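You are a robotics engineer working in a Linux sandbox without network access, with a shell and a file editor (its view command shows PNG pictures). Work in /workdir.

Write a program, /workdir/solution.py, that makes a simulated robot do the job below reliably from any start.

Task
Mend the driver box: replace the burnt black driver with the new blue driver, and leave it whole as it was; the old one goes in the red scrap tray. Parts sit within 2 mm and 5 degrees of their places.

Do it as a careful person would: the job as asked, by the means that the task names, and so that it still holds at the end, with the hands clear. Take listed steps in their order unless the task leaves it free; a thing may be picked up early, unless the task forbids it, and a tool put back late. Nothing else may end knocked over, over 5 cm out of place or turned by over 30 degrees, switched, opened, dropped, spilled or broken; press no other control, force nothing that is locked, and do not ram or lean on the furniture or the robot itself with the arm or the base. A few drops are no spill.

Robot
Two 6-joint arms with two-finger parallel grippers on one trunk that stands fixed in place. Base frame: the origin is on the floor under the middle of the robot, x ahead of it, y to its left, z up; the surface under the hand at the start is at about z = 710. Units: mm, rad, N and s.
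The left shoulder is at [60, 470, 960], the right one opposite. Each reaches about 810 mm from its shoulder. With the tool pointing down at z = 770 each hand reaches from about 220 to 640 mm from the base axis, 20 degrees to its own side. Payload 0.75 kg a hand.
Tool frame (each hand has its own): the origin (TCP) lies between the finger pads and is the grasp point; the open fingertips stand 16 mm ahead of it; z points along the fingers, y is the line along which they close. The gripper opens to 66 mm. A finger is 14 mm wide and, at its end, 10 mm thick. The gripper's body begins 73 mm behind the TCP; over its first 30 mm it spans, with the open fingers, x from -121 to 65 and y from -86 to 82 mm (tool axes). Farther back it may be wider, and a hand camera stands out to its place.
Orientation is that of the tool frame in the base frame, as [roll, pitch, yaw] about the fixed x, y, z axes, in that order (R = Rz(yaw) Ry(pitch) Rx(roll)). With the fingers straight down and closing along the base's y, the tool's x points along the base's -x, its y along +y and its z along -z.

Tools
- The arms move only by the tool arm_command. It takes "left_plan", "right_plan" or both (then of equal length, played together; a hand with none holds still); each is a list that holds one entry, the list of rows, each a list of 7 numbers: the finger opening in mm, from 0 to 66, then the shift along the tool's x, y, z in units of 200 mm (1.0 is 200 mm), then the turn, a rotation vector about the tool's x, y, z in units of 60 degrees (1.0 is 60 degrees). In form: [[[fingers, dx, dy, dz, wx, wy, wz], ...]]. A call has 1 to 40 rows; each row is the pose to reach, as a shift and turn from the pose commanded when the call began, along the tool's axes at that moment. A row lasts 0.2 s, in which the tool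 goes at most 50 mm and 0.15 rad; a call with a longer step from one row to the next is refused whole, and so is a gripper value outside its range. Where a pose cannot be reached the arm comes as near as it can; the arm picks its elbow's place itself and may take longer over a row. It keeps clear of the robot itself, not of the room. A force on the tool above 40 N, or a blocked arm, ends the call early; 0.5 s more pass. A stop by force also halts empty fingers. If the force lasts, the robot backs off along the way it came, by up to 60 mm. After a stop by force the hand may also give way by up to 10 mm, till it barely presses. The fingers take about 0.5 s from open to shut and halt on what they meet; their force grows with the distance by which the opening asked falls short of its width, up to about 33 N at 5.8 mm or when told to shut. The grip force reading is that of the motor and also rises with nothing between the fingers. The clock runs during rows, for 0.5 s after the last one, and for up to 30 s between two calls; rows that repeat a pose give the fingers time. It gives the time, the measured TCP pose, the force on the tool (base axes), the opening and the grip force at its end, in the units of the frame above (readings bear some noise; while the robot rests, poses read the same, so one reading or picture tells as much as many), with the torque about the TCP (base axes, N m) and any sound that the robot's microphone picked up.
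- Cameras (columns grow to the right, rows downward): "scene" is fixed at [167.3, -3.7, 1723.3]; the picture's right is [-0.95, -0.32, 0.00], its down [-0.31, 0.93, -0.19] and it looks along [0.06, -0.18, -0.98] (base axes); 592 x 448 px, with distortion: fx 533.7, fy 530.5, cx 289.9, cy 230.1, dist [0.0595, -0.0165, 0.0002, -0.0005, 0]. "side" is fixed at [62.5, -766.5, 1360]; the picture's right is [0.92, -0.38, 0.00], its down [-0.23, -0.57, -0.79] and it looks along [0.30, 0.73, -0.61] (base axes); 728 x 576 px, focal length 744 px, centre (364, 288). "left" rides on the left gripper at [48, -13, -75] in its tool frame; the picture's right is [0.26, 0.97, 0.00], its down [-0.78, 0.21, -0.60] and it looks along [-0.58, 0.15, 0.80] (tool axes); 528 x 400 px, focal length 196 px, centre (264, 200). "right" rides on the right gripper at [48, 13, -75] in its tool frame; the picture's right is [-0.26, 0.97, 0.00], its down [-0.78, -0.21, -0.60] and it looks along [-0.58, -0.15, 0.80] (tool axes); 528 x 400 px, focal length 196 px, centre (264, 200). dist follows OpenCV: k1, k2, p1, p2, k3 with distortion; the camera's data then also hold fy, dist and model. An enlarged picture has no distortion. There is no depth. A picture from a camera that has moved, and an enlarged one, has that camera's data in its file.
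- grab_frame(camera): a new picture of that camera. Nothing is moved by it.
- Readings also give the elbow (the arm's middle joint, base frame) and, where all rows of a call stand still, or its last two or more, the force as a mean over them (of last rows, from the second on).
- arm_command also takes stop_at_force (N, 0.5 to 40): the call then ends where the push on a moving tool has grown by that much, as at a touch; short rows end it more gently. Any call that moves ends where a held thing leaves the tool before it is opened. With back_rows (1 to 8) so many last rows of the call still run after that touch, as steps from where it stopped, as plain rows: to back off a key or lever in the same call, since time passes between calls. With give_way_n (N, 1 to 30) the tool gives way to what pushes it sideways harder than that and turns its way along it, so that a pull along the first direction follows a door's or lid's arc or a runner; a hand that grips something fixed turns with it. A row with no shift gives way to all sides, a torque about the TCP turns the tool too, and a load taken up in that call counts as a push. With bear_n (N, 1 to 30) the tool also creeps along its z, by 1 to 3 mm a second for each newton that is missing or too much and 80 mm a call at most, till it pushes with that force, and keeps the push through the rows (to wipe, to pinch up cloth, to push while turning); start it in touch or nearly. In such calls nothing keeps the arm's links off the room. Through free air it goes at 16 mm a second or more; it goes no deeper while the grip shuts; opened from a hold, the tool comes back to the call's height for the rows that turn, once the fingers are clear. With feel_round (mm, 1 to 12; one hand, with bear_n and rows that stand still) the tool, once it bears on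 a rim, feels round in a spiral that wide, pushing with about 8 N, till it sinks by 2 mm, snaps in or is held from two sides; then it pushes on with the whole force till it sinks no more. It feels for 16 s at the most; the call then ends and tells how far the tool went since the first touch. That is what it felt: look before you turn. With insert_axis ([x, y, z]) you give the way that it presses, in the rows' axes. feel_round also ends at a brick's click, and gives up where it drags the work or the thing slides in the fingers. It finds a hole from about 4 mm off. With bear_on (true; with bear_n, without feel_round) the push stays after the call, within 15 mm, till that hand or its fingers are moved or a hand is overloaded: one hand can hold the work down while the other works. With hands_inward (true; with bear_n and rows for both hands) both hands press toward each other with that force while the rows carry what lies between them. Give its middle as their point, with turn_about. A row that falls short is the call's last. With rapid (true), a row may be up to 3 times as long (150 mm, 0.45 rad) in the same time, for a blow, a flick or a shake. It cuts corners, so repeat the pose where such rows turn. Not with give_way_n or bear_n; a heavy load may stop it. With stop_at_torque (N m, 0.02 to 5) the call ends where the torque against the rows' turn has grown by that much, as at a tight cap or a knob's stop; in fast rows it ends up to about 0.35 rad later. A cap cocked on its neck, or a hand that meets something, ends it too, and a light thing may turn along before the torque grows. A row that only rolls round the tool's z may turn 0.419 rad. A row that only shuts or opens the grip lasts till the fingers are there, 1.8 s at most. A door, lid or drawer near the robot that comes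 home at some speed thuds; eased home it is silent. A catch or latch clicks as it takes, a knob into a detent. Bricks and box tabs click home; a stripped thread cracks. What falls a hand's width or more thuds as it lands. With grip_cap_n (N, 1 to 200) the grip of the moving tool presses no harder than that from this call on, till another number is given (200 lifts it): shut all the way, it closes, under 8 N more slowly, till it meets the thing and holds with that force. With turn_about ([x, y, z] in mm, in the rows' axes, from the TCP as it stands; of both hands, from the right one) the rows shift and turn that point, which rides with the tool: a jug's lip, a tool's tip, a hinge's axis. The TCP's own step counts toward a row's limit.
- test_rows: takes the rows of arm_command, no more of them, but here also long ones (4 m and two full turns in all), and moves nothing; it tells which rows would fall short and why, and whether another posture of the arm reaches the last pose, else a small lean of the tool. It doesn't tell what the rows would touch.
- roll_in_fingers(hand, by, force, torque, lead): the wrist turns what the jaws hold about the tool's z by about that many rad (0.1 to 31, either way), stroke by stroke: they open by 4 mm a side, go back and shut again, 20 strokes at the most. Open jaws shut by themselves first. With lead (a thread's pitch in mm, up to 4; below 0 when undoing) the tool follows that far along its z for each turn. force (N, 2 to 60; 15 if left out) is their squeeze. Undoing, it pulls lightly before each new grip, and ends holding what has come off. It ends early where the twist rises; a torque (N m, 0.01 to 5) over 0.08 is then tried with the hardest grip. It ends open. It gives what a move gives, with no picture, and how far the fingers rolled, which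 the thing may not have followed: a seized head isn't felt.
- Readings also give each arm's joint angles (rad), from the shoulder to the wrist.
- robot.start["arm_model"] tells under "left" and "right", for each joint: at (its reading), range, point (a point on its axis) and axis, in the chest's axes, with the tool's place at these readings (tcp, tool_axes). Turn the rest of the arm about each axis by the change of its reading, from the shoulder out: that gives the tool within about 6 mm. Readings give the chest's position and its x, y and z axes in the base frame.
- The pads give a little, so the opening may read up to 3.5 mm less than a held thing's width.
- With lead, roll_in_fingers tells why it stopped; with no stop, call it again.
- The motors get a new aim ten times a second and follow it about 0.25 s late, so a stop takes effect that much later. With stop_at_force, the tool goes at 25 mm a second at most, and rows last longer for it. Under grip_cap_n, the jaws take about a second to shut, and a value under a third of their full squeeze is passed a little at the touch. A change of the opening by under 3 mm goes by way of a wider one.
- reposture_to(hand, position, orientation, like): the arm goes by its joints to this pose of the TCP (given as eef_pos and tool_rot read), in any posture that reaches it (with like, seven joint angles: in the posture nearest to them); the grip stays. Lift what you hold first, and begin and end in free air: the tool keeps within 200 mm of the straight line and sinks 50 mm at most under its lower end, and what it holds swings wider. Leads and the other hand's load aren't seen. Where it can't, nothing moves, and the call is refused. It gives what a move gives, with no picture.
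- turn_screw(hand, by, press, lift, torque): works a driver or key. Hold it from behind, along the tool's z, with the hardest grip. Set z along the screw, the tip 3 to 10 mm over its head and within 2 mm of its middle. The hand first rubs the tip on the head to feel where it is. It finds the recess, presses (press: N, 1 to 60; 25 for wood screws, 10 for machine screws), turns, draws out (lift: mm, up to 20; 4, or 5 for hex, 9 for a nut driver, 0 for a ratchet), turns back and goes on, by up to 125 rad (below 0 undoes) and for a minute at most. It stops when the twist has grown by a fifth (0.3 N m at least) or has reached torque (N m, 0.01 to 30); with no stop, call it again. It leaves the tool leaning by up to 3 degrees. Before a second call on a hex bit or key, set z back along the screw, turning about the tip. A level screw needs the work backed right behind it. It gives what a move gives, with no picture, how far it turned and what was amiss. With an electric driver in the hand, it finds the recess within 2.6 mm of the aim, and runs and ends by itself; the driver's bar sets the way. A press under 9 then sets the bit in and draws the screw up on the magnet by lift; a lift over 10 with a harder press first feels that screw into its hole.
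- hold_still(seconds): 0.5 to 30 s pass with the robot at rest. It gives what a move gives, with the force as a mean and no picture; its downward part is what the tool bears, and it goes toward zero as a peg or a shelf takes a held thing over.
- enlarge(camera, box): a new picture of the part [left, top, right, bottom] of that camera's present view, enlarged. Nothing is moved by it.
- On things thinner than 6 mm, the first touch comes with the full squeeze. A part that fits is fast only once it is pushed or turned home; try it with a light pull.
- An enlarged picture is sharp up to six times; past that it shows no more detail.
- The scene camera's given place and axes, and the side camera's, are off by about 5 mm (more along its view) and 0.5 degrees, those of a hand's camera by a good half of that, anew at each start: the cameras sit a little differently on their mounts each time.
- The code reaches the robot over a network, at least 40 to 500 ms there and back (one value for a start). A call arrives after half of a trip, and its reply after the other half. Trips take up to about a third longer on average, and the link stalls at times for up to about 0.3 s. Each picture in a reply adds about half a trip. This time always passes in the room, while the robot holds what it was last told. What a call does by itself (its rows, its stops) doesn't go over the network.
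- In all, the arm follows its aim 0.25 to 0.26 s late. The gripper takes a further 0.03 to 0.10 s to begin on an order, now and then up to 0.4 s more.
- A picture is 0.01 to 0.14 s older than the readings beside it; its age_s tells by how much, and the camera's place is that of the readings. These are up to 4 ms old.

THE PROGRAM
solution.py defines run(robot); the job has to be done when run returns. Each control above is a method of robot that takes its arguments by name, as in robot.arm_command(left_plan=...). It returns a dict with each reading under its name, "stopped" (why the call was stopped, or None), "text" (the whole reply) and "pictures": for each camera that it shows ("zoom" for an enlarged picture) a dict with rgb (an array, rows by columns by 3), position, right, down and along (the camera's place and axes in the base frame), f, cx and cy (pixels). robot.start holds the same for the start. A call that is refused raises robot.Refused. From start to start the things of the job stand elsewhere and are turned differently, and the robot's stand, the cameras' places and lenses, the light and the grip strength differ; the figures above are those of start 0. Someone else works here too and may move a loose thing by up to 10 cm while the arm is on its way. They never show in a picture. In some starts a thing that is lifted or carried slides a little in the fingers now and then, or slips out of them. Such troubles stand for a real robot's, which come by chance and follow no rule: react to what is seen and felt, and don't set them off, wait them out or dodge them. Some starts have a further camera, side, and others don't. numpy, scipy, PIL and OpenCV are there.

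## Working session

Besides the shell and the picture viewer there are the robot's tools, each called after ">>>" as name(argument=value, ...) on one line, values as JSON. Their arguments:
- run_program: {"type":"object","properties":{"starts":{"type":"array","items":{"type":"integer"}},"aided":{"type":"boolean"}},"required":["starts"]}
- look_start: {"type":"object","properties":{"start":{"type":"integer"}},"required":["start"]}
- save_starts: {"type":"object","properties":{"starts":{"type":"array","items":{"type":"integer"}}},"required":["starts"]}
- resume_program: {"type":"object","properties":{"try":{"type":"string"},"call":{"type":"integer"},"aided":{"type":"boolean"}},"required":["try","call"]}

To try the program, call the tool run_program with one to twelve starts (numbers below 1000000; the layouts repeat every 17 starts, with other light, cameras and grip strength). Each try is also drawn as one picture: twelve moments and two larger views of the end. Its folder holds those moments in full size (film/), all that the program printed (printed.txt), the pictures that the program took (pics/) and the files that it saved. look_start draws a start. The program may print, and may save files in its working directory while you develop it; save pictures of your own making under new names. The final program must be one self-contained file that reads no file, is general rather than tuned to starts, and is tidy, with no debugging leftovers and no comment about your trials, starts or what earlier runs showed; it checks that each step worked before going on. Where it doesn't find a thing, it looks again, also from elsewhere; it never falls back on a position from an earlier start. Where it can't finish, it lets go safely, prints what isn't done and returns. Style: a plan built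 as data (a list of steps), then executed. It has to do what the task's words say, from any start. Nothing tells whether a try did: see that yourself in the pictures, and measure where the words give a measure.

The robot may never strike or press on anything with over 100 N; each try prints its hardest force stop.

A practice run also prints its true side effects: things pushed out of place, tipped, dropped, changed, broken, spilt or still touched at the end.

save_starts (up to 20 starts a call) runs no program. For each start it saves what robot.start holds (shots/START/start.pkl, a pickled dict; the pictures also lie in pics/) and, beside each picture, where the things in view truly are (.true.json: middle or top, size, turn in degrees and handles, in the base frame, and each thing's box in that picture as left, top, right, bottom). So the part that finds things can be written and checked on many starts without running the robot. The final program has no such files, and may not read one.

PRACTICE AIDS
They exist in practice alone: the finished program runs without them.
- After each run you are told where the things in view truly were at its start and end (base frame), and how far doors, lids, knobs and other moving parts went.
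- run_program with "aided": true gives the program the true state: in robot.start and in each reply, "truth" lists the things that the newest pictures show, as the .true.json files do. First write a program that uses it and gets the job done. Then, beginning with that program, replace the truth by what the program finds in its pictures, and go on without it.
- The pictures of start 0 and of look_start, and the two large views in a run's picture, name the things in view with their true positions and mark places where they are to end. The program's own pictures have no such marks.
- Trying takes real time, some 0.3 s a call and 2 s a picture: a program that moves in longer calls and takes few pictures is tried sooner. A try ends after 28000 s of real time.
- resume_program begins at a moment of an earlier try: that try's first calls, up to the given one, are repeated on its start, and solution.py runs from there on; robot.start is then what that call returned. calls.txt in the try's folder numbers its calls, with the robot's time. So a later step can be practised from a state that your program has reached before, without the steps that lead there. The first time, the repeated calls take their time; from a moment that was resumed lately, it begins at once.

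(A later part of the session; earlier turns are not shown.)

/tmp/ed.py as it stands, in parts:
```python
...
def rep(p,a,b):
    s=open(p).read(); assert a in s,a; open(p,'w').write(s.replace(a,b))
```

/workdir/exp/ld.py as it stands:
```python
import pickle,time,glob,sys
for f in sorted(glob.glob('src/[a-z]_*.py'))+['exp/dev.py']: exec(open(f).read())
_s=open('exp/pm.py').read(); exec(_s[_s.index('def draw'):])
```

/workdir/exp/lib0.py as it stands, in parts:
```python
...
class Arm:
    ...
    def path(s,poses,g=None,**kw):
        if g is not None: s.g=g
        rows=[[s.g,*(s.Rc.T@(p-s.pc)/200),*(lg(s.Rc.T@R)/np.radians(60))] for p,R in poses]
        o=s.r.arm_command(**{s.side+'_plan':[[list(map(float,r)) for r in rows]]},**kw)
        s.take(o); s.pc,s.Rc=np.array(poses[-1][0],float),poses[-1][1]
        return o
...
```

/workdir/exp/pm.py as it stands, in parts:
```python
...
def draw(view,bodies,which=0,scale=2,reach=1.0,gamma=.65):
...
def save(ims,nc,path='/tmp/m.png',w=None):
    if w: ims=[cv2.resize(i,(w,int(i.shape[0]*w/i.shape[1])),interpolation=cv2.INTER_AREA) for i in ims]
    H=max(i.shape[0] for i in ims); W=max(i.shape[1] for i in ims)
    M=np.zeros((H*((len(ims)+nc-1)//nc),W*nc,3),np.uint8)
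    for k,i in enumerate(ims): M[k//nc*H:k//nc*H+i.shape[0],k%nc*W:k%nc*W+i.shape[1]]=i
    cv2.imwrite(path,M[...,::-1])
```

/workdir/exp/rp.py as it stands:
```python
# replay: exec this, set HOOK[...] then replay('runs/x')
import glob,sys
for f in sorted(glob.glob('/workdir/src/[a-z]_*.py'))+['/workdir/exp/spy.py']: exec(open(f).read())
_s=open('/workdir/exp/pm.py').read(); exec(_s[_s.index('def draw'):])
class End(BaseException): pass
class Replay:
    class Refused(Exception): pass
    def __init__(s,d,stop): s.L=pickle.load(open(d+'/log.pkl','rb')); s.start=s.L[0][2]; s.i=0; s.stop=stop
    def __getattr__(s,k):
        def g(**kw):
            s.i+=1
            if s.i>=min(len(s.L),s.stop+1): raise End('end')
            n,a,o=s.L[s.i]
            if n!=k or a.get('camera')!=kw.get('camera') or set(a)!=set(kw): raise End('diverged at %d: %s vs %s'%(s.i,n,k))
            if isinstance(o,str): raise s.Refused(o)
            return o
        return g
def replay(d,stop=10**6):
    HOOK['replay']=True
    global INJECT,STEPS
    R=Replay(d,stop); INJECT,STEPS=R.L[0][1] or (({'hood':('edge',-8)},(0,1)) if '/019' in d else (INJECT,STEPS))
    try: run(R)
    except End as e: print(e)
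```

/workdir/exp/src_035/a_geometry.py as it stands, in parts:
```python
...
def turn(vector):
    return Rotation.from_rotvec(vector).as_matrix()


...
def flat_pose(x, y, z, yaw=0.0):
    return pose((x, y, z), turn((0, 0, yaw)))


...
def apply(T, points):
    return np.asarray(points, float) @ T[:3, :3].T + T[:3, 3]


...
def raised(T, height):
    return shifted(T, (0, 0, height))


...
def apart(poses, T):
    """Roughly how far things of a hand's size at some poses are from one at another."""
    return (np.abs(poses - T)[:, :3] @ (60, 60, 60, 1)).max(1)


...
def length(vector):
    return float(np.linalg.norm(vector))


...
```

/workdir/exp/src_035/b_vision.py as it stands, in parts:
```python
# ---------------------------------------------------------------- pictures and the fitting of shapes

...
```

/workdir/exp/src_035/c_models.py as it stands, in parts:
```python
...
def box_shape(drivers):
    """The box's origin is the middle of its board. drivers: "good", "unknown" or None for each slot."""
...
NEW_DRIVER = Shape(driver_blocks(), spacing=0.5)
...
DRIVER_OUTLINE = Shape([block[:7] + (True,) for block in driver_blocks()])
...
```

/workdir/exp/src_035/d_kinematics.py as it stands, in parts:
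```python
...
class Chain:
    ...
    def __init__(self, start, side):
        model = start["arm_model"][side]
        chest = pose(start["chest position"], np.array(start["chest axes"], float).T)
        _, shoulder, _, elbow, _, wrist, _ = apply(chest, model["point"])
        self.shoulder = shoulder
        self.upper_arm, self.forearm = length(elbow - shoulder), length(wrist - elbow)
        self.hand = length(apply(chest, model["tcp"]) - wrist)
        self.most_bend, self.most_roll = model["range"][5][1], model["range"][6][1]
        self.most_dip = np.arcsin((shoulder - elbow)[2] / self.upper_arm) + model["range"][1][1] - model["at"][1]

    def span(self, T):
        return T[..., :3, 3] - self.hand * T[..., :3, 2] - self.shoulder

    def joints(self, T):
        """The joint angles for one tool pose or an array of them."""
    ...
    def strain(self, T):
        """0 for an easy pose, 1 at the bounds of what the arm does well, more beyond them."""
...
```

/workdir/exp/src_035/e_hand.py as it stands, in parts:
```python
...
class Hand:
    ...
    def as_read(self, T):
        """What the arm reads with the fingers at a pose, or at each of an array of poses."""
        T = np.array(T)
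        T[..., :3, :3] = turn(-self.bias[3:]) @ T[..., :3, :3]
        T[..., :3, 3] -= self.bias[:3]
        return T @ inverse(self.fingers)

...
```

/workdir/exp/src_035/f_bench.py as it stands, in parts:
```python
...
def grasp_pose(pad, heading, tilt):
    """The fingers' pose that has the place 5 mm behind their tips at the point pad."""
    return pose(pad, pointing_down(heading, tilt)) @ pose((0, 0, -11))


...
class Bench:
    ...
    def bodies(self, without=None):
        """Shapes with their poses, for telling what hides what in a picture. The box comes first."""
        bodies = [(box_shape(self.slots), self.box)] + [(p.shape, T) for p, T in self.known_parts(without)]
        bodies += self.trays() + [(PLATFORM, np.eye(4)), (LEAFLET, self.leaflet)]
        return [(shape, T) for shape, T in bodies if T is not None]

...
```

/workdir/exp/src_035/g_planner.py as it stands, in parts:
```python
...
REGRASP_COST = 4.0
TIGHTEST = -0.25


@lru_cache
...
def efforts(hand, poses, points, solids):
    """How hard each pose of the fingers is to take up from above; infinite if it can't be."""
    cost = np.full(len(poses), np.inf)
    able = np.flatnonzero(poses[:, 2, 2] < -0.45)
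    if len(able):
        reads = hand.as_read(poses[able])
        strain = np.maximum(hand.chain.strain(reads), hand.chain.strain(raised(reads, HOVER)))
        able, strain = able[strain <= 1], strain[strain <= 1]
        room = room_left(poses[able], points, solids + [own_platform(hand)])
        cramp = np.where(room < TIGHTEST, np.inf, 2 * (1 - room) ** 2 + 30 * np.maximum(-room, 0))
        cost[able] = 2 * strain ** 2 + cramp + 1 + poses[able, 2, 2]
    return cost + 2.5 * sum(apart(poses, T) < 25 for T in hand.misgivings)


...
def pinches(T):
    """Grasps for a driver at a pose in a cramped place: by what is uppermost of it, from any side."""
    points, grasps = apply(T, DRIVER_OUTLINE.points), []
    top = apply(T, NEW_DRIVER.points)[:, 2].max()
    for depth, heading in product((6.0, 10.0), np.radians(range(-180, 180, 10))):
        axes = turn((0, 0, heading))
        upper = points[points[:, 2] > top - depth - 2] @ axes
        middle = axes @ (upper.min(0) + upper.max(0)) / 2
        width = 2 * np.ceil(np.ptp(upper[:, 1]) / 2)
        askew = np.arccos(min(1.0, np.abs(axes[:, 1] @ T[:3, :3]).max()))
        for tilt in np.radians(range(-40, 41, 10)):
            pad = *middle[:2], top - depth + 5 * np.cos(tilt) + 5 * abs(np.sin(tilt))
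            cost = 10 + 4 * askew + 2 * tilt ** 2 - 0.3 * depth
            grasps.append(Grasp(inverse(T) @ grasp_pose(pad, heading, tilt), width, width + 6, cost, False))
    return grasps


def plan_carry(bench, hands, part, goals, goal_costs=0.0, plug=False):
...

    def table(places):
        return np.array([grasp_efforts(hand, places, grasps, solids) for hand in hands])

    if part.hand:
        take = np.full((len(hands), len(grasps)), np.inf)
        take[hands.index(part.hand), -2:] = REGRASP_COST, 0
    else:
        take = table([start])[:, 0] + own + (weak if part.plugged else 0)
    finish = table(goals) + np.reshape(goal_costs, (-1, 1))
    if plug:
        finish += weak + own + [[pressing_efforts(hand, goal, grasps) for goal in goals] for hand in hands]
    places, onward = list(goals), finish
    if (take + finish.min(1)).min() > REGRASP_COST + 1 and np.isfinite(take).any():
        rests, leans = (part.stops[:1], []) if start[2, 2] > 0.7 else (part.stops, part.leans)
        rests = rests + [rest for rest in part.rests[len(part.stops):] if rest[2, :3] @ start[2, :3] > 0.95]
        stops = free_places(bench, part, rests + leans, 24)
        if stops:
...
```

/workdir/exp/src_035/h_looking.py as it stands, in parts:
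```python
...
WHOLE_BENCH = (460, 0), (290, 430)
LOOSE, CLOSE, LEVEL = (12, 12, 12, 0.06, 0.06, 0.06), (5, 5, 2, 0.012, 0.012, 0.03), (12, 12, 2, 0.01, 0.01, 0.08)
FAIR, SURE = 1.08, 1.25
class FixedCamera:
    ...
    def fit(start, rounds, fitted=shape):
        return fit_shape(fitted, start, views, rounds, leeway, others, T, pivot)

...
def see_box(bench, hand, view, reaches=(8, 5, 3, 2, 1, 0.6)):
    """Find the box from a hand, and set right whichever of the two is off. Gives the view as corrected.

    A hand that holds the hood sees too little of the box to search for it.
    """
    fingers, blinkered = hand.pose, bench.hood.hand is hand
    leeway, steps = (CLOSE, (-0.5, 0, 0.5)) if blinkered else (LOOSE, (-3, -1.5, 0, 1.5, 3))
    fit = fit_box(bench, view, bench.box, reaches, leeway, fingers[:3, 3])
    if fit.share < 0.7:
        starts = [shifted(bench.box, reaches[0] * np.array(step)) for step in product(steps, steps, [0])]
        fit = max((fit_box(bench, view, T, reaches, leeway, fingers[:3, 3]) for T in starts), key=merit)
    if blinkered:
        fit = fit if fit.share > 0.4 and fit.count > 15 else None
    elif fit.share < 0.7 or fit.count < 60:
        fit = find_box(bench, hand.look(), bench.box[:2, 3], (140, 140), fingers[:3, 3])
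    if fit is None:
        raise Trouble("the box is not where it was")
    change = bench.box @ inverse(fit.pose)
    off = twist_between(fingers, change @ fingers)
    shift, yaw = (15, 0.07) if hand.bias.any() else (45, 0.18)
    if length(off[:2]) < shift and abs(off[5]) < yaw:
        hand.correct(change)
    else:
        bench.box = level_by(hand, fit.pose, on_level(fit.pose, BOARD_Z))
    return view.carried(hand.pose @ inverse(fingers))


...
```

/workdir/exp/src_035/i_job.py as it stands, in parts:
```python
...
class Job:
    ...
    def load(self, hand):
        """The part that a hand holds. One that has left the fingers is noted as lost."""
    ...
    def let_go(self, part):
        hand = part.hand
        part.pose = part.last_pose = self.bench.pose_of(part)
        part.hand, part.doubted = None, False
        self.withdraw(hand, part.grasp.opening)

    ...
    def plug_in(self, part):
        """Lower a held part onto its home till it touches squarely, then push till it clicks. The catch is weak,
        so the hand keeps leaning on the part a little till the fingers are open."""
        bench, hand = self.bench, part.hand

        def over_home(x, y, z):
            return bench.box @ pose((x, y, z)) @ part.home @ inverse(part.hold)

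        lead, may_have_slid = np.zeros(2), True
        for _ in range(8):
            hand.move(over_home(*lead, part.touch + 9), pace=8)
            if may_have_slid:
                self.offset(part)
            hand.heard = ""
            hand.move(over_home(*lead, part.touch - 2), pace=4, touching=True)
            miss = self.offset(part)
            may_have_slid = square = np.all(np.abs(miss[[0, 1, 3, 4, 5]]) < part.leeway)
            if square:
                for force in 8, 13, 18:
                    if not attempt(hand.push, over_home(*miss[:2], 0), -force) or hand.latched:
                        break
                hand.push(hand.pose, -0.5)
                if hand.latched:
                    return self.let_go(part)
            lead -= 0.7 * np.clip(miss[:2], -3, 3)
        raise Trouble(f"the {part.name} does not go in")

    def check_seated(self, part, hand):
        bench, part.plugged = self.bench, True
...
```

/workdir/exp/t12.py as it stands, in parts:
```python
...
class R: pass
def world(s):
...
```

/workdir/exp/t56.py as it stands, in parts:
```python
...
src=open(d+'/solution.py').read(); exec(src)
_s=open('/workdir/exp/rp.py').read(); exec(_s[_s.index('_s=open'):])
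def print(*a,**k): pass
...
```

```bash
cd /workdir; awk '{n=$1+0; if($1 ~ /^[0-9]+$/) last=n; if(last>=109 && last<=134) print}' runs/036_start216/trace.txt | sed 's/^ *//' | cut -c1-135 | awk '!/box fit/||c[$1]++<2' | head -90
```

```text
109 299.9 hood fit 0.74 387 [0.1 -0.3 0.3 | 0.1 0.0 0.3]
109 299.9 hood fit 0.73 384 [0.1 4.8 -0.1 | 8.6 -0.1 0.3]
109 299.9 hood fit 0.74 387 [0.1 -0.3 0.3 | 0.1 0.0 0.3]
109 299.9 hood fit 0.74 389 [-0.0 -5.4 -0.0 | -8.5 0.1 0.3]
109 299.9 hood fit 0.74 389 [0.1 4.8 5.9 | 8.7 -0.1 0.3]
109 299.9 hood fit 0.75 392 [0.0 -0.3 6.3 | 0.1 0.0 0.3]
109 299.9 hood fit 0.37 175 [-0.5 13.1 3.2 | -5.3 1.2 -0.2]
109 299.9 hold True [0.1 -0.3 0.3 | 0.1 0.0 0.3]
109 299.9 carry hood left grasp (-0 0 34 y90 t180) firm True to (363 52 752 y0 t0) True
110 313.1 move l 15 (275 53 831 y90 t180) miss [0.9 3.4 -3.8 | 0.9 -0.4 0.2] w 47.6 Fz 0.8
111 313.1 box fit 0.79 271 [-4.4 3.6 1.9 | 0.3 -0.9 -0.1]
111 313.1 bias left [10.2 14.3 3.4 | -1.1 0.5 -3.0]
112 316.8 move l 7 (363 53 831 y90 t180) miss [-0.3 0.2 0.9 | 0.2 -0.2 0.2] w 47.6 Fz 1.3
113 316.8 hood fit 0.44 218 [0.8 -2.3 -3.6 | -5.0 -0.7 0.2]
113 316.8 hood fit 0.62 301 [0.1 4.3 -6.5 | 6.5 0.3 -0.1]
113 316.8 hood fit 0.94 436 [0.0 -0.1 -6.7 | -1.0 0.1 -0.2]
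113 316.8 hood fit 0.94 437 [-0.0 -5.2 -7.1 | -9.6 0.2 -0.3]
113 316.8 hood fit 0.94 437 [0.0 4.9 -1.2 | 7.6 0.1 -0.2]
113 316.8 hood fit 0.94 436 [-0.0 -0.2 -0.7 | -1.0 0.1 -0.2]
113 316.8 hood fit 0.94 436 [-0.0 -5.2 -1.1 | -9.6 0.2 -0.3]
113 316.8 hold True [0.0 -0.4 -6.4 | -0.9 0.2 0.1]
113 316.8 box fit 0.97 30 [0.2 5.5 -0.7 | 0.3 -0.1 -0.1]
113 316.8 bias left [10.2 9.2 4.1 | -1.4 0.5 -2.9]
113 316.8 offset [0.7 -4.8 40.3 | -1.1 -0.0 -0.1]
114 327.5 move l 1 (363 52 810 y90 t179) miss [0.2 0.8 -2.3 | 0.0 0.1 -0.2] w 47.6 Fz 0.6
115 327.5 hood fit 0.98 462 [0.0 -0.0 -0.0 | 0.0 -0.0 0.0]
115 327.5 hold True [0.1 -0.5 -6.4 | -0.9 0.2 0.1]
115 327.5 box fit 0.94 90 [-0.1 -0.1 -0.4 | -0.2 0.2 0.1]
115 327.5 bias left [10.1 9.1 4.5 | -1.2 0.3 -3.1]
115 327.5 offset [0.7 1.9 14.7 | 0.4 0.0 -0.3]
116 330.6 move l 1 (363 52 799 y90 t179) miss [0.7 0.7 2.3 | 0.4 -0.0 0.1] w 47.6 Fz 4.5
117 330.6 hood fit 0.99 461 [0.0 -0.3 0.0 | -0.7 -0.1 -0.0]
117 330.6 hold True [0.1 -0.8 -6.4 | -1.6 0.1 0.1]
117 330.6 box fit 0.85 88 [0.1 -0.1 0.2 | -0.0 0.2 -0.0]
117 330.6 bias left [9.8 9.3 4.3 | -1.1 0.1 -3.1]
117 330.6 offset [1.5 0.6 8.9 | -0.4 -0.2 0.1]
118 333.5 move l 1 (362 52 810 y90 t178) miss [2.5 -1.0 1.4 | -0.0 0.1 0.3] w 47.6 Fz -4.0
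119 335.3 move l 1 (362 52 799 y90 t178) miss [1.2 -1.7 2.7 | -0.3 -0.4 -0.5] w 47.6 Fz 4.6
120 335.3 hood fit 1.00 459 [0.0 0.1 0.0 | 0.1 -0.0 -0.0]
120 335.3 hold True [0.1 -0.8 -6.4 | -1.5 0.1 0.1]
120 335.3 box fit 0.89 88 [-0.2 1.1 -0.0 | -0.2 0.1 -0.1]
120 335.3 bias left [9.9 8.0 4.3 | -0.9 0.0 -3.0]
120 335.3 offset [1.5 -3.2 9.1 | -0.0 -0.5 -0.4]
121 338.4 move l 1 (361 54 810 y90 t178) miss [1.2 -3.0 3.6 | -0.4 -0.4 -0.0] w 47.6 Fz -2.8
122 340.1 move l 1 (361 54 799 y90 t178) miss [1.0 -0.9 1.9 | -0.3 -0.2 -0.1] w 47.6 Fz 4.7
123 340.1 hood fit 0.99 459 [-0.0 -0.1 -0.0 | -0.1 0.0 0.0]
123 340.1 hold True [0.1 -0.8 -6.4 | -1.6 0.1 0.1]
123 340.1 box fit 0.85 91 [0.3 -1.1 -0.1 | -0.0 0.1 -0.1]
123 340.1 bias left [9.6 9.1 4.3 | -0.9 -0.0 -2.9]
123 340.1 offset [-0.2 1.9 8.4 | -0.4 -0.2 -0.1]
124 343.3 move l 1 (361 52 810 y90 t178) miss [-0.7 0.3 0.7 | -0.0 0.1 -0.2] w 47.6 Fz -3.8
125 344.9 move l 1 (361 52 799 y90 t178) miss [-0.1 -0.9 1.6 | -0.4 -0.1 0.0] w 47.6 Fz 4.8
126 344.9 hood fit 0.98 456 [0.0 -0.2 -0.0 | -0.4 -0.0 0.0]
126 344.9 hold True [0.1 -1.0 -6.4 | -1.9 0.1 0.1]
126 344.9 box fit 0.87 90 [-0.0 -0.2 0.2 | 0.0 0.1 0.0]
126 344.9 bias left [9.5 9.3 4.1 | -1.0 -0.1 -2.9]
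126 344.9 offset [-0.8 -0.8 7.8 | -0.8 -0.2 -0.1]
127 349.6 push -8 miss [-0.9 1.0 4.2 | -0.2 -0.1 -0.0] w 47.6 Fz 20.5
128 351.6 push -13 miss [-0.6 0.6 4.0 | 0.0 -0.0 0.0] w 47.6 Fz 29.0
129 353.6 push -18 miss [-0.2 0.4 3.7 | -0.1 0.1 0.0] w 47.6 Fz 34.4
130 358.4 push -0.5 miss [0.2 -0.3 -0.3 | 0.1 0.1 -0.1] w 47.2 Fz 7.5
131 359.8 move l 1 (362 53 810 y90 t178) miss [-0.6 1.2 0.0 | 0.2 0.3 0.0] w 47.2 Fz -4.7
132 359.8 hood fit 0.95 451 [0.3 -1.5 0.9 | -3.1 -0.7 0.1]
132 359.8 hold True [0.4 -2.5 -5.5 | -5.0 -0.6 0.1]
132 359.8 box fit 0.91 88 [0.2 1.4 -0.3 | 0.1 0.1 0.1]
132 359.8 bias left [9.3 8.0 4.4 | -1.1 -0.2 -3.1]
132 359.8 offset [-1.1 -0.4 18.6 | -3.0 -0.4 -0.0]
133 363.3 move l 1 (362 52 798 y90 t175) miss [1.3 -0.4 2.2 | -0.6 -0.1 0.1] w 47.2 Fz 4.6
134 363.3 hood fit 0.98 460 [0.0 -0.1 -0.0 | -0.1 -0.0 -0.0]
134 363.3 hold True [0.4 -2.5 -5.5 | -5.1 -0.6 0.1]
134 363.3 box fit 0.85 88 [0.2 -1.0 0.2 | 0.0 -0.1 -0.0]
134 363.3 bias left [9.2 9.0 4.2 | -1.1 -0.1 -3.0]
134 363.3 offset [0.8 0.7 8.3 | -0.7 -0.1 0.1]
```

```bash
cd /workdir; sed -n '/def draw/,$p' exp/pm.py | head -40; grep -n "^def \|^class " src/b_vision.py; grep -h "offset" runs/03[06]*/trace.txt | awk '{gsub(/[\[\]]/,""); if($6<12) print}' | wc -l; for d in runs/03[06]_*; do echo -n "${d#runs/}: "; awk '/done: plug/{f=1} f&&/offset/{gsub(/[\[\]]/,""); if($6<12) printf "(%s %s %s) ",$4,$5,$6} f&&/push -8/{printf "P "} f&&/snap/{printf "S"}' $d/trace.txt; echo; done
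```

```text
def draw(view,bodies,which=0,scale=2,reach=1.0,gamma=.65):
    im=cv2.resize((255*(np.clip(view.rgb,0,255)/255)**gamma).astype(np.uint8),None,fx=scale,fy=scale,interpolation=cv2.INTER_CUBIC)
    for k,(shape,T) in enumerate(bodies):
        if which is not None and k!=which: continue
        e=visible_edges(shape,T,view,[b for j,b in enumerate(bodies) if j!=k])
        if not len(e.index): continue
        m=match_edges(shape,T,e,reach); err,dep=edge_errors(apply(T,shape.points[m.index]),m)
        good=set(m.index[np.abs(err)<np.maximum(.9,.25*view.focal[0]/dep)])
        for i,u in zip(e.index,view.project(apply(T,shape.points[e.index]))[0]):
            cv2.circle(im,tuple(np.round((u*scale-.5)*8).astype(int)),9,(0,255,255) if i in good else (255,0,255),-1,cv2.LINE_AA,3)
    return im
def save(ims,nc,path='/tmp/m.png',w=None):
    if w: ims=[cv2.resize(i,(w,int(i.shape[0]*w/i.shape[1])),interpolation=cv2.INTER_AREA) for i in ims]
    H=max(i.shape[0] for i in ims); W=max(i.shape[1] for i in ims)
    M=np.zeros((H*((len(ims)+nc-1)//nc),W*nc,3),np.uint8)
    for k,i in enumerate(ims): M[k//nc*H:k//nc*H+i.shape[0],k%nc*W:k%nc*W+i.shape[1]]=i
    cv2.imwrite(path,M[...,::-1])
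6:def ramp(value, low, high):
10:def colour_shares(rgb):
22:class View:
116:def sample_image(image, pixels):
124:class Shape:
182:def block_edges(block):
192:def cast_all(bodies, eye, rays):
206:def visible_edges(shape, T, view, others, creases=True):
237:def brightness_order(behind, ahead):
243:def edge_scores(profiles, behind, ahead):
263:def edge_contrast(shape, T, view, shifts, width, others=()):
275:def match_edges(shape, T, edges, reach):
301:def edge_errors(points, match):
306:def fit_shape(shape, T, views, reaches, leeway, others=(), prior=None, pivot=None):
342:def pattern(colour, coloured, plain, spacing=12.0):
351:def find_pattern(wanted, view, z, middle, reach, yaws, hidden_by=(), count=1, cell=5.0):
381:def small_spots(view, colours, z, hidden_by=()):
395:class Likeness:
89
030_start200: (0.1 -0.4 7.2) SP 
030_start201: (1.0 1.4 9.4) (-0.3 0.0 8.5) SP 
030_start202: (2.8 1.7 9.3) (-0.8 0.4 7.5) SP 
030_start203: (0.9 -1.3 8.1) (-0.3 0.3 5.9) SP 
030_start204: (1.0 1.9 10.1) (-1.7 -1.4 8.5) (0.5 -0.9 9.1) SP 
030_start205: (2.8 1.9 9.7) (-0.1 -0.2 6.2) SP 
030_start206: (0.2 0.8 8.3) SP 
030_start207: (-0.3 0.4 5.4) SP 
030_start208: (0.3 -0.7 7.2) SP 
030_start209: (0.1 0.5 6.4) SP 
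030_start210: (1.6 -1.0 8.3) (-0.2 -0.5 7.5) SP 
030_start211: (0.5 0.4 6.9) SP 
036_start212: 
036_start213: (0.4 0.1 8.8) SP 
036_start214: (2.4 -2.9 9.0) (1.3 -0.5 8.7) (-1.2 1.1 7.4) SP 
036_start215: (2.2 -2.1 8.5) (2.0 -1.0 8.4) (-2.8 0.5 8.3) (1.7 0.2 8.9) (-0.9 0.2 9.2) SP 
036_start216: (1.5 0.6 8.9) (1.5 -3.2 9.1) (-0.2 1.9 8.4) (-0.8 -0.8 7.8) P (0.8 0.7 8.3) P (-0.0 -0.6 8.9) P (0.2 -1.0 7.3) (0.2 2.3 8.2) (-0.3 0.4 4.7) SP 
036_start217: (2.3 1.5 8.9) (-0.4 0.2 7.0) SP 
036_start218: (1.0 0.1 8.3) SP 
036_start219: (-0.0 -0.6 7.3) SP 
036_start220: (0.4 1.0 6.7) SP 
036_start221: (1.6 -0.9 9.0) (0.5 2.2 9.1) (-1.4 -0.9 8.0) (-0.5 -1.0 7.2) SP 
036_start222: (2.2 1.3 9.8) (-0.1 -0.0 6.3) SP 
036_start223: (2.5 -2.8 9.1) (2.1 0.3 9.0) (-1.3 -0.7 8.6) SP 
```

```bash
cd /workdir; cat > /tmp/r3.py <<'E'
exec(open('/workdir/exp/rp.py').read())
import io,contextlib
ims=[]
def h(n,fit,b,v,T,*a,**k):
    if n in(111,113,134,265) and len(ims)<9 and n not in done:
        done.add(n); ims.append(draw(v,[(box_shape(b.slots),fit.pose)]+b.bodies()[1:],0,2,1.0,.9))
done=set()
HOOK['fit_box']=h
with contextlib.redirect_stdout(io.StringIO()) as f: replay('/workdir/runs/036_start216',135)
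L=pickle.load(open('/workdir/runs/036_start216/log.pkl','rb'))
ims.append(cv2.resize(L[265][2]['pictures']['left']['rgb'],None,fx=2,fy=2,interpolation=cv2.INTER_CUBIC))
save(ims,2,w=900)
E
python /tmp/r3.py
```

```text
(no output)
```

View /tmp/m.png

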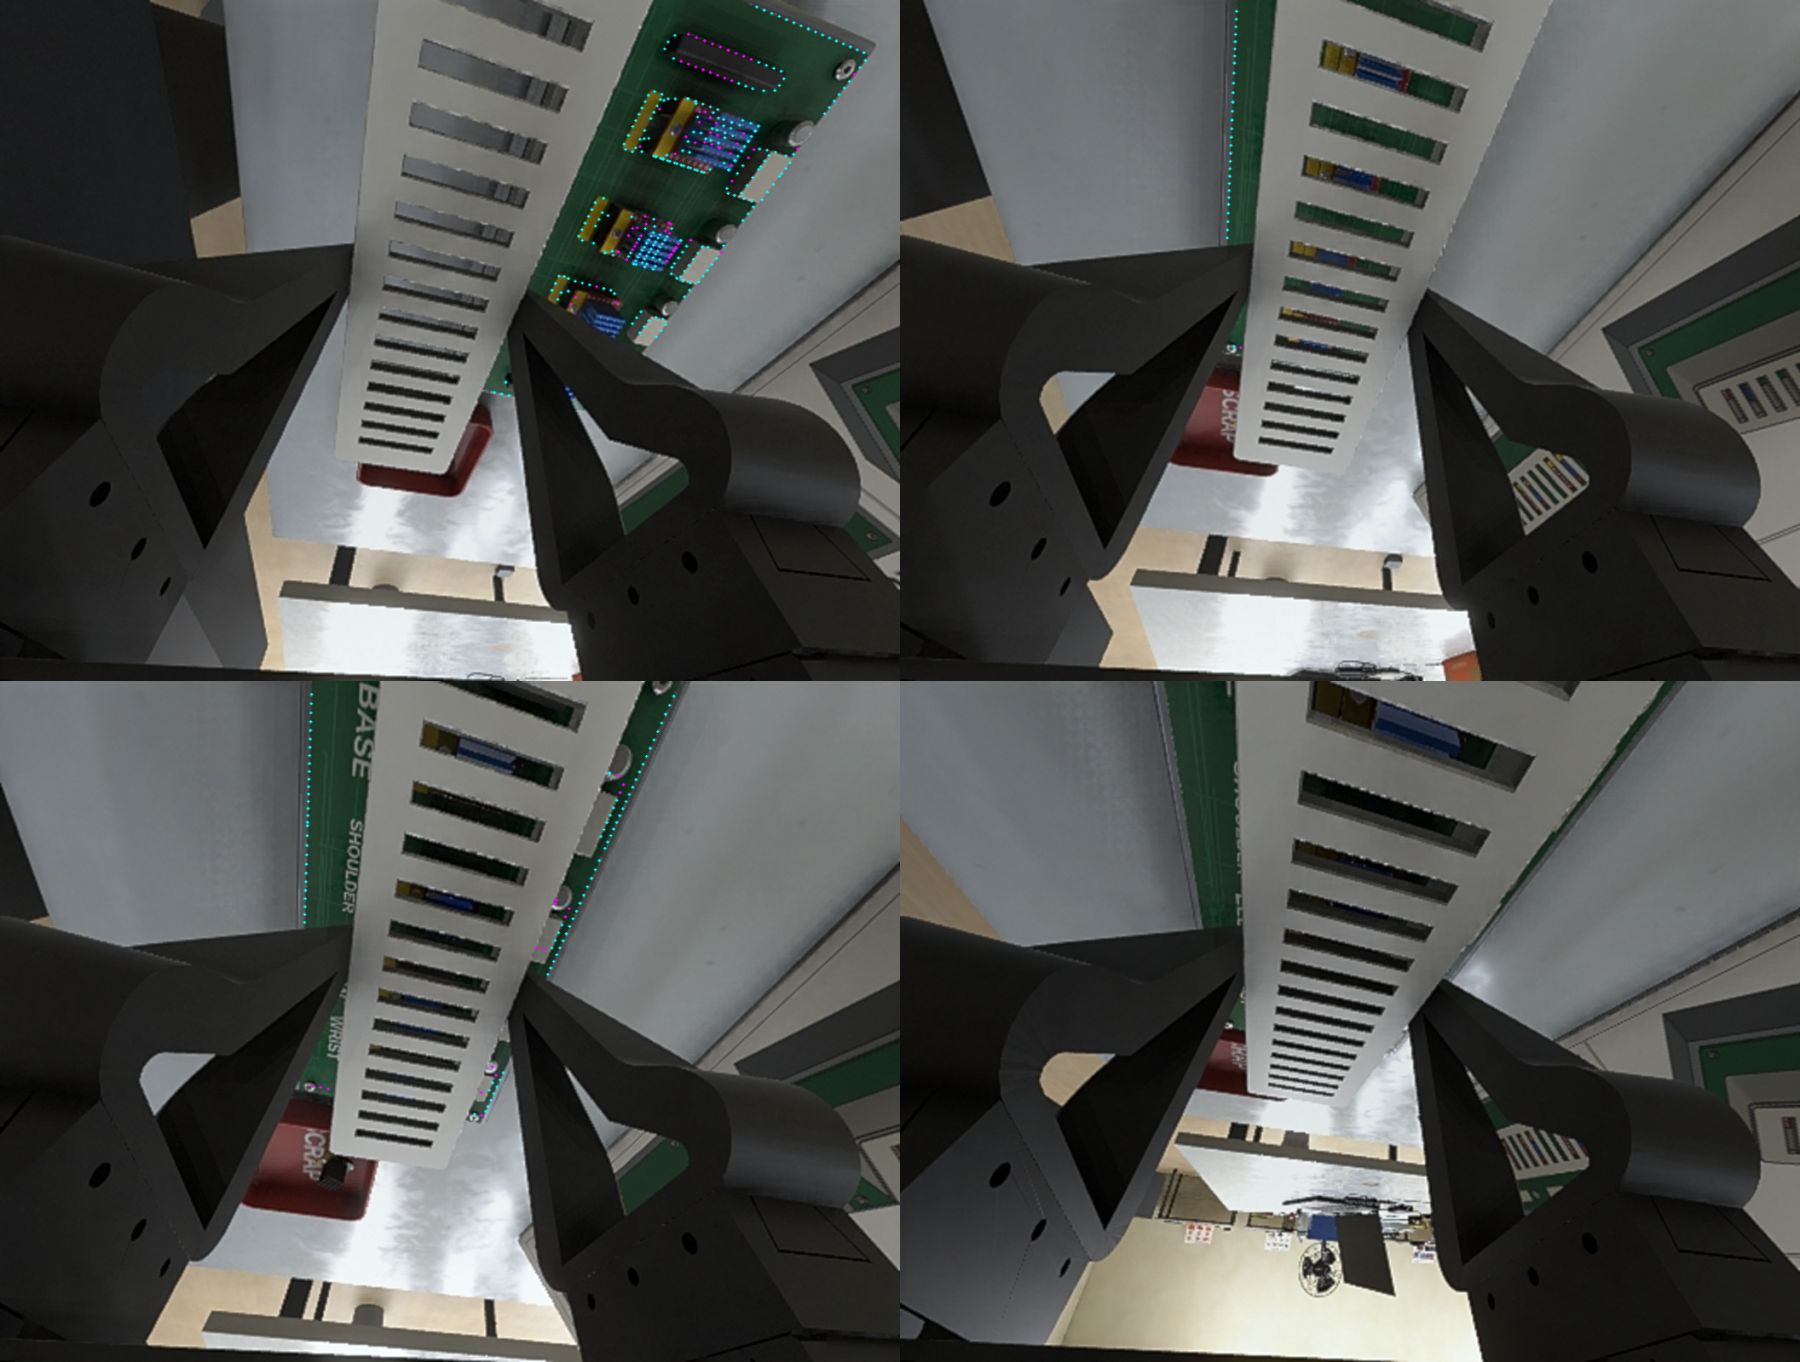

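```bash
cd /workdir; for d in runs/029_* runs/030_* runs/03[456]_*; do echo -n "${d#runs/}: "; awk '/done: plug/{f=1} f&&/box fit/{gsub(/[\[\]]/,""); s=sprintf("%s/%s:%s",$5,$6,$8)} f&&/ bias /{printf "%s ",s} f&&/snap/{exit}' $d/trace.txt | cut -c1-170; echo; done | grep -v '^$' | sed 's/_start/ /; s/0\.\([0-9][0-9]\)\//\1\//g'; sed -n 275,340p src/b_vision.py
```

```text
029 144:   77/127:0.0 68/217:-4.7 1.00/32:-0.0 97/28:0.0 93/28:-0.0 
029 145:   83/177:5.8 98/49:-1.8 97/97:0.4 96/119:0.1 96/122:0.2 
029 146:   80/145:3.0 93/144:-0.7 93/144:-0.7 93/144:-0.7 76/190:-1.3 1.00/32:1.6 97/31:0.3 96/67:-0.9 90/81:-0.1 
029 147:   93/207:0.6 98/62:0.5 97/110:-0.2 97/120:-0.1 96/118:-0.1 
029 148:    85/239:-1.2 97/30:0.0 94/29:-0.0 96/82:0.1 
029 149:   74/222:4.3 1.00/32:0.1 1.00/32:-0.5 93/84:0.6 
029 150:   73/205:0.9 1.00/32:0.1 1.00/32:-0.2 91/78:0.7 
029 151:    75/214:-1.7 1.00/32:-0.2 1.00/33:-0.0 93/80:1.7 
029 152:   68/97:-2.0 1.00/31:0.8 97/31:-0.4 98/85:0.3 
030 200:   75/201:-3.9 91/49:0.2 97/96:0.6 94/132:0.2 
030 201:   92/255:-5.5 98/63:1.7 95/89:-0.1 97/132:-0.0 99/132:0.1 
030 202:   82/207:-2.4 95/59:0.8 64/69:-2.5 92/112:0.1 95/132:-0.1 
030 203:    27/48:7.2 97/28:1.4 1.00/28:0.2 91/60:0.2 93/79:-1.8 
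030 204:   63/80:-7.7 97/30:-0.4 90/28:-0.0 85/64:-0.0 88/80:-0.5 88/79:0.1 
030 205:   81/175:0.5 83/67:-0.7 99/112:0.1 97/105:0.2 92/137:-0.1 
030 206:   70/257:0.3 97/30:0.0 1.00/32:-0.2 91/75:-0.6 
030 207:   88/113:-7.2 1.00/28:-0.0 93/26:0.0 89/24:-0.0 
030 208:   76/106:-0.3 87/27:0.4 99/76:-1.1 96/96:0.4 
030 209:   78/214:2.5 1.00/31:-0.5 1.00/31:-0.2 90/78:0.5 
030 210:   73/200:3.9 95/57:-0.5 63/79:-2.3 88/113:0.0 86/123:0.1 
030 211:   80/167:3.2 97/76:-0.6 91/60:0.2 94/132:-0.1 
034 155:   31/117:-9.5 1.00/31:-1.2 1.00/30:0.1 1.00/31:0.1 1.00/29:-0.3 
034 160:   79/179:1.1 99/81:-0.3 95/79:-0.0 97/132:-0.1 
034 170:   71/102:-8.7 94/31:1.7 94/30:0.0 87/66:0.1 
034 172:   85/148:-0.9 90/165:-3.2 90/165:-3.2 90/165:-3.2 69/136:-9.0 83/52:0.3 87/104:0.0 89/108:0.1 88/116:0.2 
034 173:   85/122:-5.1 1.00/31:1.2 90/28:-0.0 87/27:-0.0 94/60:-0.2 
034 174: 
034 175:   80/214:-4.2 1.00/32:0.1 1.00/32:-0.6 97/84:0.6 
034 180: 
035 174:   87/149:-0.1 91/168:-2.7 91/168:-2.7 91/168:-2.7 91/168:-2.7 81/251:-4.9 1.00/55:0.1 95/104:0.4 94/133:0.0 
035 177:   77/158:0.8 1.00/48:0.3 98/105:0.2 94/118:-0.2 
035 178:   87/220:6.9 1.00/33:-0.0 97/32:0.0 95/62:-0.0 
035 180:   74/240:5.1 97/30:1.3 97/29:-0.8 92/71:-0.5 
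036 212: 
036 213:   74/221:1.2 89/71:-2.0 61/69:-2.1 95/143:0.3 
036 214:      74/231:3.8 1.00/31:2.3 1.00/30:-1.5 97/30:0.0 93/43:-0.2 88/73:-0.4 
036 215:    17/26:0.1 93/170:1.2 93/170:1.2 93/170:1.2 81/225:-2.9 1.00/29:-0.0 1.00/31:0.0 1.00/28:0.0 1.00/28:0.0 1.00/28:-0.0 1.00/28:-0.0 1.00/28:0.0 
036 216:   79/271:3.6 97/30:5.5 94/90:-0.1 85/88:-0.1 89/88:1.1 85/91:-1.1 87/90:-0.2 91/88:1.4 85/88:-1.0 91/89:1.0 85/88:-0.9 91/90:2.0 81/87:0.3 81/
036 217:   82/240:-2.8 99/82:0.0 97/108:0.4 95/125:0.1 96/134:-0.2 
036 218:   70/196:-1.7 1.00/33:0.8 1.00/32:-0.6 88/61:-0.1 
036 219:   76/218:1.6 1.00/32:0.1 1.00/32:0.5 93/81:0.4 
036 220:   83/130:-2.3 1.00/33:0.8 1.00/32:-0.5 94/84:-0.5 
036 221:   85/120:1.8 1.00/32:0.7 91/30:-0.0 92/83:0.1 92/83:-2.4 89/78:0.3 90/81:-0.1 
036 222:   78/198:-0.5 99/68:-0.6 79/57:-0.3 92/121:-0.3 97/132:0.3 
036 223:   71/152:-7.1 1.00/70:-0.4 1.00/59:0.3 92/112:-0.0 94/110:-0.0 98/126:-0.0 
def match_edges(shape, T, edges, reach):
    """Look for each edge point across its edge, up to reach (mm) away."""
    view = edges.view
    pixels, depth = view.project(apply(T, shape.points[edges.index]))
    radius = np.maximum(2.5, reach * view.focal[0] / depth)
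    step = float(np.clip(np.median(radius) / 10, 0.8, 4.0))
    half = int(min(24, np.ceil(radius.max() / step))) + 2
    offsets = step * np.arange(-half, half + 1)
    line = pixels[:, None] + offsets[:, None] * edges.normals[:, None]
    aside = step * edges.normals[:, None, ::-1] * (1.3, -1.3)
    blur = 0.5 * step if step > 1 else 0.0
    profiles = sum(view.sample(line + k * aside, blur) for k in (-1, 0, 1)) / 3
    slope = np.linalg.norm(profiles[:, 2:] - profiles[:, :-2], axis=-1)
    peak = (slope[:, 1:-1] >= slope[:, :-2]) & (slope[:, 1:-1] > slope[:, 2:]) & (slope[:, 1:-1] > 3)
    distance = np.abs(offsets[2:-2]) / radius[:, None]
    score = edge_scores(profiles, edges.behind, edges.ahead)
    rated = score * peak * (distance <= 1) * (1 - 0.5 * distance ** 2) * view.inside(line[:, 2:-2], 2)
    each, best = np.arange(len(rated)), rated.argmax(1)
    a, b, c = (slope[each, best + k] for k in range(3))
    found = offsets[best + 2] + step * np.clip(0.5 * (c - a) / np.maximum(2 * b - a - c, 1e-6), -0.5, 0.5)
    good = rated[each, best] > 0.12
    pixels = pixels + found[:, None] * edges.normals
    weights = np.minimum(1.0, 1.5 * score[each, best]) / step ** 2
    return Match(view, edges.index[good], edges.normals[good], pixels[good], weights[good], len(good))


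def edge_errors(points, match):
    pixels, depth = match.view.project(points)
    return ((pixels - match.pixels) * match.normals).sum(1), depth


def fit_shape(shape, T, views, reaches, leeway, others=(), prior=None, pivot=None):
    """Move a shape till its edges lie on the pictures' edges.

    reaches: the search distances (mm) of the rounds. leeway: the shift (mm) and the turn about the pivot (rad)
    by which the pose may differ from the prior one. others: (shape, pose) pairs that may hide it or lie behind it.
    """
    prior = T if prior is None else prior
    centre = shape.middle if pivot is None else apply(inverse(prior), pivot)
    stiffness = np.diag(1.0 / np.asarray(leeway, float) ** 2)
    probe = np.array([0.05] * 3 + [5e-4] * 3)
    agreeing = expected = 0
    for reach in reaches:
        edges = [e for e in (visible_edges(shape, T, v, others, reach <= 1) for v in views) if len(e.index)]
        matches = [match_edges(shape, T, e, reach) for e in edges]
        expected = sum(m.expected for m in matches)
        for scale in (0.6, 0.4, 0.3, 0.25, 0.2):
            about = apply(T, centre)
            moved = [nudged(T, twist, about) for twist in np.diag(probe)]
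            normal, pull, agreeing = stiffness.copy(), stiffness @ twist_between(T, prior, centre), 0
            for m in matches:
                local = shape.points[m.index]
                error, depth = edge_errors(apply(T, local), m)
                slopes = np.stack([edge_errors(apply(M, local), m)[0] - error for M in moved], 1) / probe
                per_mm = m.view.focal[0] / depth
                width = np.maximum(0.6, scale * reach * per_mm)
                weights = m.weights / (1 + (error / width) ** 2) ** 2 / (1 + (0.15 * per_mm) ** 2)
                normal += slopes.T @ (slopes * weights[:, None])
                pull -= slopes.T @ (weights * error)
                agreeing += int((np.abs(error) < np.maximum(0.9, 0.25 * per_mm)).sum())
            T = nudged(T, np.linalg.solve(normal, pull), about)
    return Fit(T, agreeing / max(expected, 1), agreeing)


Pattern = namedtuple("Pattern", "colour points plain")
```

```bash
cd /workdir; cat > /tmp/r4.py <<'E'
__name__='x'; exec(open('/workdir/exp/t12.py').read())
B,H,t=world(8); h=H[1]; c=h.chain
def pin(T,tilts,depths):
    points, grasps = apply(T, DRIVER_OUTLINE.points), []
    top = apply(T, NEW_DRIVER.points)[:, 2].max()
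    for depth, heading in product(depths, np.radians(range(-180, 180, 10))):
        axes = turn((0, 0, heading))
        upper = points[points[:, 2] > top - depth - 2] @ axes
        middle = axes @ (upper.min(0) + upper.max(0)) / 2
        for tilt in np.radians(tilts):
            pad = *middle[:2], top - depth + 5 * np.cos(tilt) + 5 * abs(np.sin(tilt))
            grasps.append(grasp_pose(pad, heading, tilt))
    return np.array(grasps)
for r in range(690,745,5):
    T=flat_pose(60+r*np.cos(.68),-470+r*np.sin(.68),710,.25)
    out=[]
    for tilts in (range(-40,41,10),range(-60,61,10),range(-60,61,5)):
        P=pin(T,tilts,(6,10)); R=h.as_read(P); st=np.maximum(c.strain(R),c.strain(raised(R,30))); k=st.argmin(); q=c.joints(R[k])
        out.append('%.2f tilt %.0f dipm %.3f bend %.2f slack %.0f'%(st[k],np.degrees(np.arccos(-P[k,2,2])),c.most_dip-q[1],q[4],c.upper_arm+c.forearm-length(c.span(R[k]))))
    print(r,T[:2,3].round(),' | '.join(out))
print(h.robot.start['arm_model']['right']['range'])
E
python /tmp/r4.py; grep -rh "out of reach" runs/0[12]*/calls.txt 2>/dev/null | head -3 | cut -c1-400
```

```text
690 [597. -36.] 0.68 tilt 40 dipm 0.100 bend 0.43 slack 40 | 0.68 tilt 40 dipm 0.100 bend 0.43 slack 40 | 0.68 tilt 40 dipm 0.100 bend 0.43 slack 40
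695 [600. -33.] 0.72 tilt 40 dipm 0.092 bend 0.43 slack 40 | 0.72 tilt 40 dipm 0.092 bend 0.43 slack 40 | 0.72 tilt 40 dipm 0.092 bend 0.43 slack 40
700 [604. -30.] 0.80 tilt 40 dipm 0.074 bend 0.43 slack 36 | 0.80 tilt 40 dipm 0.074 bend 0.43 slack 36 | 0.80 tilt 40 dipm 0.074 bend 0.43 slack 36
705 [608. -27.] 0.91 tilt 40 dipm 0.051 bend 0.46 slack 31 | 0.87 tilt 50 dipm 0.059 bend 0.37 slack 44 | 0.86 tilt 45 dipm 0.065 bend 0.36 slack 37
710 [612. -24.] 1.02 tilt 40 dipm 0.025 bend 0.48 slack 26 | 0.96 tilt 50 dipm 0.038 bend 0.39 slack 39 | 0.90 tilt 45 dipm 0.053 bend 0.35 slack 36
715 [616. -20.] 1.15 tilt 40 dipm -0.003 bend 0.51 slack 21 | 1.06 tilt 50 dipm 0.043 bend 0.28 slack 37 | 0.98 tilt 45 dipm 0.035 bend 0.35 slack 33
720 [620. -17.] 1.30 tilt 40 dipm -0.035 bend 0.55 slack 16 | 1.05 tilt 50 dipm 0.020 bend 0.30 slack 32 | 1.05 tilt 50 dipm 0.020 bend 0.30 slack 32
725 [624. -14.] 1.47 tilt 40 dipm -0.073 bend 0.59 slack 11 | 1.09 tilt 50 dipm 0.010 bend 0.26 slack 32 | 1.09 tilt 50 dipm 0.010 bend 0.26 slack 32
730 [628. -11.] 1.59 tilt 40 dipm -0.099 bend 0.59 slack 8 | 1.19 tilt 50 dipm -0.012 bend 0.25 slack 26 | 1.18 tilt 55 dipm -0.009 bend 0.23 slack 34
735 [632.  -8.] 1.85 tilt 40 dipm -0.158 bend 0.65 slack 3 | 1.28 tilt 60 dipm -0.031 bend 0.22 slack 33 | 1.25 tilt 55 dipm -0.025 bend 0.20 slack 31
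740 [635.  -5.] 2.05 tilt 30 dipm -0.202 bend 0.98 slack -37 | 1.35 tilt 60 dipm -0.047 bend 0.18 slack 29 | 1.35 tilt 60 dipm -0.047 bend 0.18 slack 29
[[-3.05433, 3.05433], [-1.81514, 1.22173], [0.0, 0.0], [0.03491, 3.10669], [-3.05433, 3.05433], [-1.8326, 2.19911], [-3.05433, 3.05433]]
```

```bash
cd /workdir; for d in runs/029_* runs/030_* runs/03[456]_*; do echo -n "$(awk '/done: put the burnt/{f=1} /done: plug/{f=0} f&&/push -8/{printf "P"} f&&/snap/{printf "s"}' $d/trace.txt) "; done; echo; grep -n "CLOSE\b" src/*.py; python - <<'E'
import sys; sys.path.insert(0,'exp')
from ed import *
p='src/g_planner.py'
rep(p,"TIGHTEST = -0.25\n","TIGHTEST = -0.25\nUTMOST_STRAIN = 1.12\n")
rep(p,'''        able, strain = able[strain <= 1], strain[strain <= 1]
''','''        able, strain = able[strain <= UTMOST_STRAIN], strain[strain <= UTMOST_STRAIN]
''')
rep(p,'''        cost[able] = 2 * strain ** 2 + cramp + 1 + poses[able, 2, 2]
''','''        cost[able] = 2 * strain ** 2 + (strain > 1) * (100 * strain - 92) + cramp + 1 + poses[able, 2, 2]
''')
rep(p,"np.radians(range(-40, 41, 10)):\n            pad","np.radians(range(-55, 56, 5)):\n            pad")
rep(p,'''    """Grasps for a driver at a pose in a cramped place: by what is uppermost of it, from any side."""''','''    """Grasps for a driver at a pose in a cramped or far place: by what is uppermost of it, from any side."""''')
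rep(p,'''        take = table([start])[:, 0] + own + (weak if part.plugged else 0)
''','''        afar = [apart(start @ np.array([grasp.pose for grasp in grasps]), hand.pose) > 110 for hand in hands]
        take = table([start])[:, 0] + own + afar + (weak if part.plugged else 0)
''')
p='src/h_looking.py'
rep(p,"LOOSE, CLOSE, LEVEL = (12, 12, 12, 0.06, 0.06, 0.06), (5, 5, 2, 0.012, 0.012, 0.03), (12, 12, 2, 0.01, 0.01, 0.08)","LOOSE, LEVEL = (12, 12, 12, 0.06, 0.06, 0.06), (12, 12, 2, 0.01, 0.01, 0.08)")
rep(p,'''    A hand that holds the hood sees too little of the box to search for it.
''','''    A hand that holds the hood sees too little of the box to search for it, least of all of its ends.
''')
rep(p,'''    leeway, steps = (CLOSE, (-0.5, 0, 0.5)) if blinkered else (LOOSE, (-3, -1.5, 0, 1.5, 3))
''','''    close = 5, reaches[0] / 4, 2, 0.012, 0.012, 0.03
    leeway, steps = (close, (-0.5, 0, 0.5)) if blinkered else (LOOSE, (-3, -1.5, 0, 1.5, 3))
''')
E
cat > /tmp/r5.py <<'E'
exec(open('/workdir/exp/rp.py').read())
import io,contextlib
with contextlib.redirect_stdout(io.StringIO()) as f: replay('/workdir/runs/'+sys.argv[1],int(sys.argv[2]))
t=f.getvalue(); t=t[t.find('done: plug'):] if 'done: plug' in t else t[-300:]
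builtins.print(sys.argv[1],' '.join('(%s)'%' '.join(l.split('[')[1].split()[:3]) for l in t.splitlines() if ' offset ' in l), t.splitlines()[-1])
E
(for r in 036_start216 036_start214 030_start202 030_start203; do python /tmp/r5.py $r 152; done > /tmp/o1 &  for r in 036_start213 036_start221 030_start210 034_start170; do python /tmp/r5.py $r 250; done > /tmp/o2; wait); cat /tmp/o1 /tmp/o2
```

```text
sP sP sP sP sP sP sP sP sP sP sP sP sP sP sP sP sP sP sP sP sP sP sP sP sP sP  sP  sP sP sP sP  sP sP sP sP sP sP sP sP sP sP sP 
src/h_looking.py:5:LOOSE, CLOSE, LEVEL = (12, 12, 12, 0.06, 0.06, 0.06), (5, 5, 2, 0.012, 0.012, 0.03), (12, 12, 2, 0.01, 0.01, 0.08)
src/h_looking.py:101:    leeway, steps = (CLOSE, (-0.5, 0, 0.5)) if blinkered else (LOOSE, (-3, -1.5, 0, 1.5, 3))
036_start216 (0.5 0.7 39.4) (0.6 7.2 14.6) (1.4 5.8 8.8) (1.5 2.8 9.0) (-0.2 6.9 8.4) (-0.8 4.0 7.8) diverged at 129: arm_command vs grab_frame
036_start214 (-2.8 0.9 42.5) (3.5 -3.1 21.5) (2.5 -2.3 9.3) (1.4 -0.0 8.9) (-1.2 1.1 7.4) calls 132 pics 47 robot time 309.3 real 92 cpu 92
030_start202  diverged at 13: grab_frame vs arm_command
030_start203  diverged at 13: grab_frame vs arm_command
036_start213  diverged at 51: grab_frame vs arm_command
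036_start221  diverged at 50: grab_frame vs arm_command
034_start170  diverged at 46: grab_frame vs arm_commandTraceback (most recent call last):
  File "/tmp/r5.py", line 3, in <module>
    with contextlib.redirect_stdout(io.StringIO()) as f: replay('/workdir/runs/'+sys.argv[1],int(sys.argv[2]))
                                                         ~~~~~~^^^^^^^^^^^^^^^^^^^^^^^^^^^^^^^^^^^^^^^^^^^^^^^
  File "<string>", line 21, in replay
  File "<string>", line 8, in __init__
FileNotFoundError: [Errno 2] No such file or directory: '/workdir/runs/030_start210/log.pkl'
```

```bash
cd /workdir; python - <<'E'
import sys; sys.path.insert(0,'exp')
from ed import *
p='src/g_planner.py'
rep(p,'''        afar = [apart(start @ np.array([grasp.pose for grasp in grasps]), hand.pose) > 110 for hand in hands]
        take = table([start])[:, 0] + own + afar + (weak if part.plugged else 0)
''','''        hovers = raised(start, 45) @ np.array([grasp.pose for grasp in grasps])
        already_there = [apart(hovers, hand.pose) < 30 for hand in hands]
        take = table([start])[:, 0] + own - already_there + (weak if part.plugged else 0)
''')
p='src/i_job.py'
rep(p,"        lead, may_have_slid = np.zeros(2), True\n","        lead, may_have_slid, pushes = np.zeros(2), True, 0\n")
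rep(p,'''                    return self.let_go(part)
''','''                    return self.let_go(part)
                pushes += 1
                if pushes == 2:
                    break
''')
E
(for r in 036_start216 036_start213 036_start217; do python /tmp/r5.py $r 152; done > /tmp/o1 &  for r in 036_start221 036_start223 034_start170; do python /tmp/r5.py $r 250; done > /tmp/o2; wait); cat /tmp/o1 /tmp/o2; python /tmp/r5.py 036_start212 66; ./mk.sh
```

```text
036_start216 (0.5 0.7 39.4) (0.6 7.2 14.6) (1.4 5.8 8.8) (1.5 2.8 9.0) (-0.2 6.9 8.4) (-0.8 4.0 7.8) diverged at 129: arm_command vs grab_frame
036_start213 (-4.8 -0.8 40.4) (2.3 -1.1 20.8) (0.4 0.1 8.8) calls 143 pics 46 robot time 372.3 real 129 cpu 127
036_start217 (-3.5 -1.9 41.8) (3.0 2.3 20.3) (2.3 1.5 8.9) (-0.4 0.2 7.0) calls 132 pics 45 robot time 319.4 real 109 cpu 108
036_start221 (-2.8 0.1 43.9) (1.5 0.9 18.8) (1.6 -0.4 9.0) (0.5 2.0 9.2) (-1.4 -0.9 8.0) (-0.5 -1.0 7.2) calls 123 pics 42 robot time 273.5 real 80 cpu 80
036_start223 (-1.6 0.3 40.7) (2.4 -3.5 18.8) (2.5 -2.8 9.1) (2.1 0.3 9.0) (-1.3 -0.7 8.6) calls 114 pics 42 robot time 315.0 real 131 cpu 129
034_start170  diverged at 75: grab_frame vs arm_command
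036_start212  diverged at 65: arm_command vs enlarge
2144 solution.py
```

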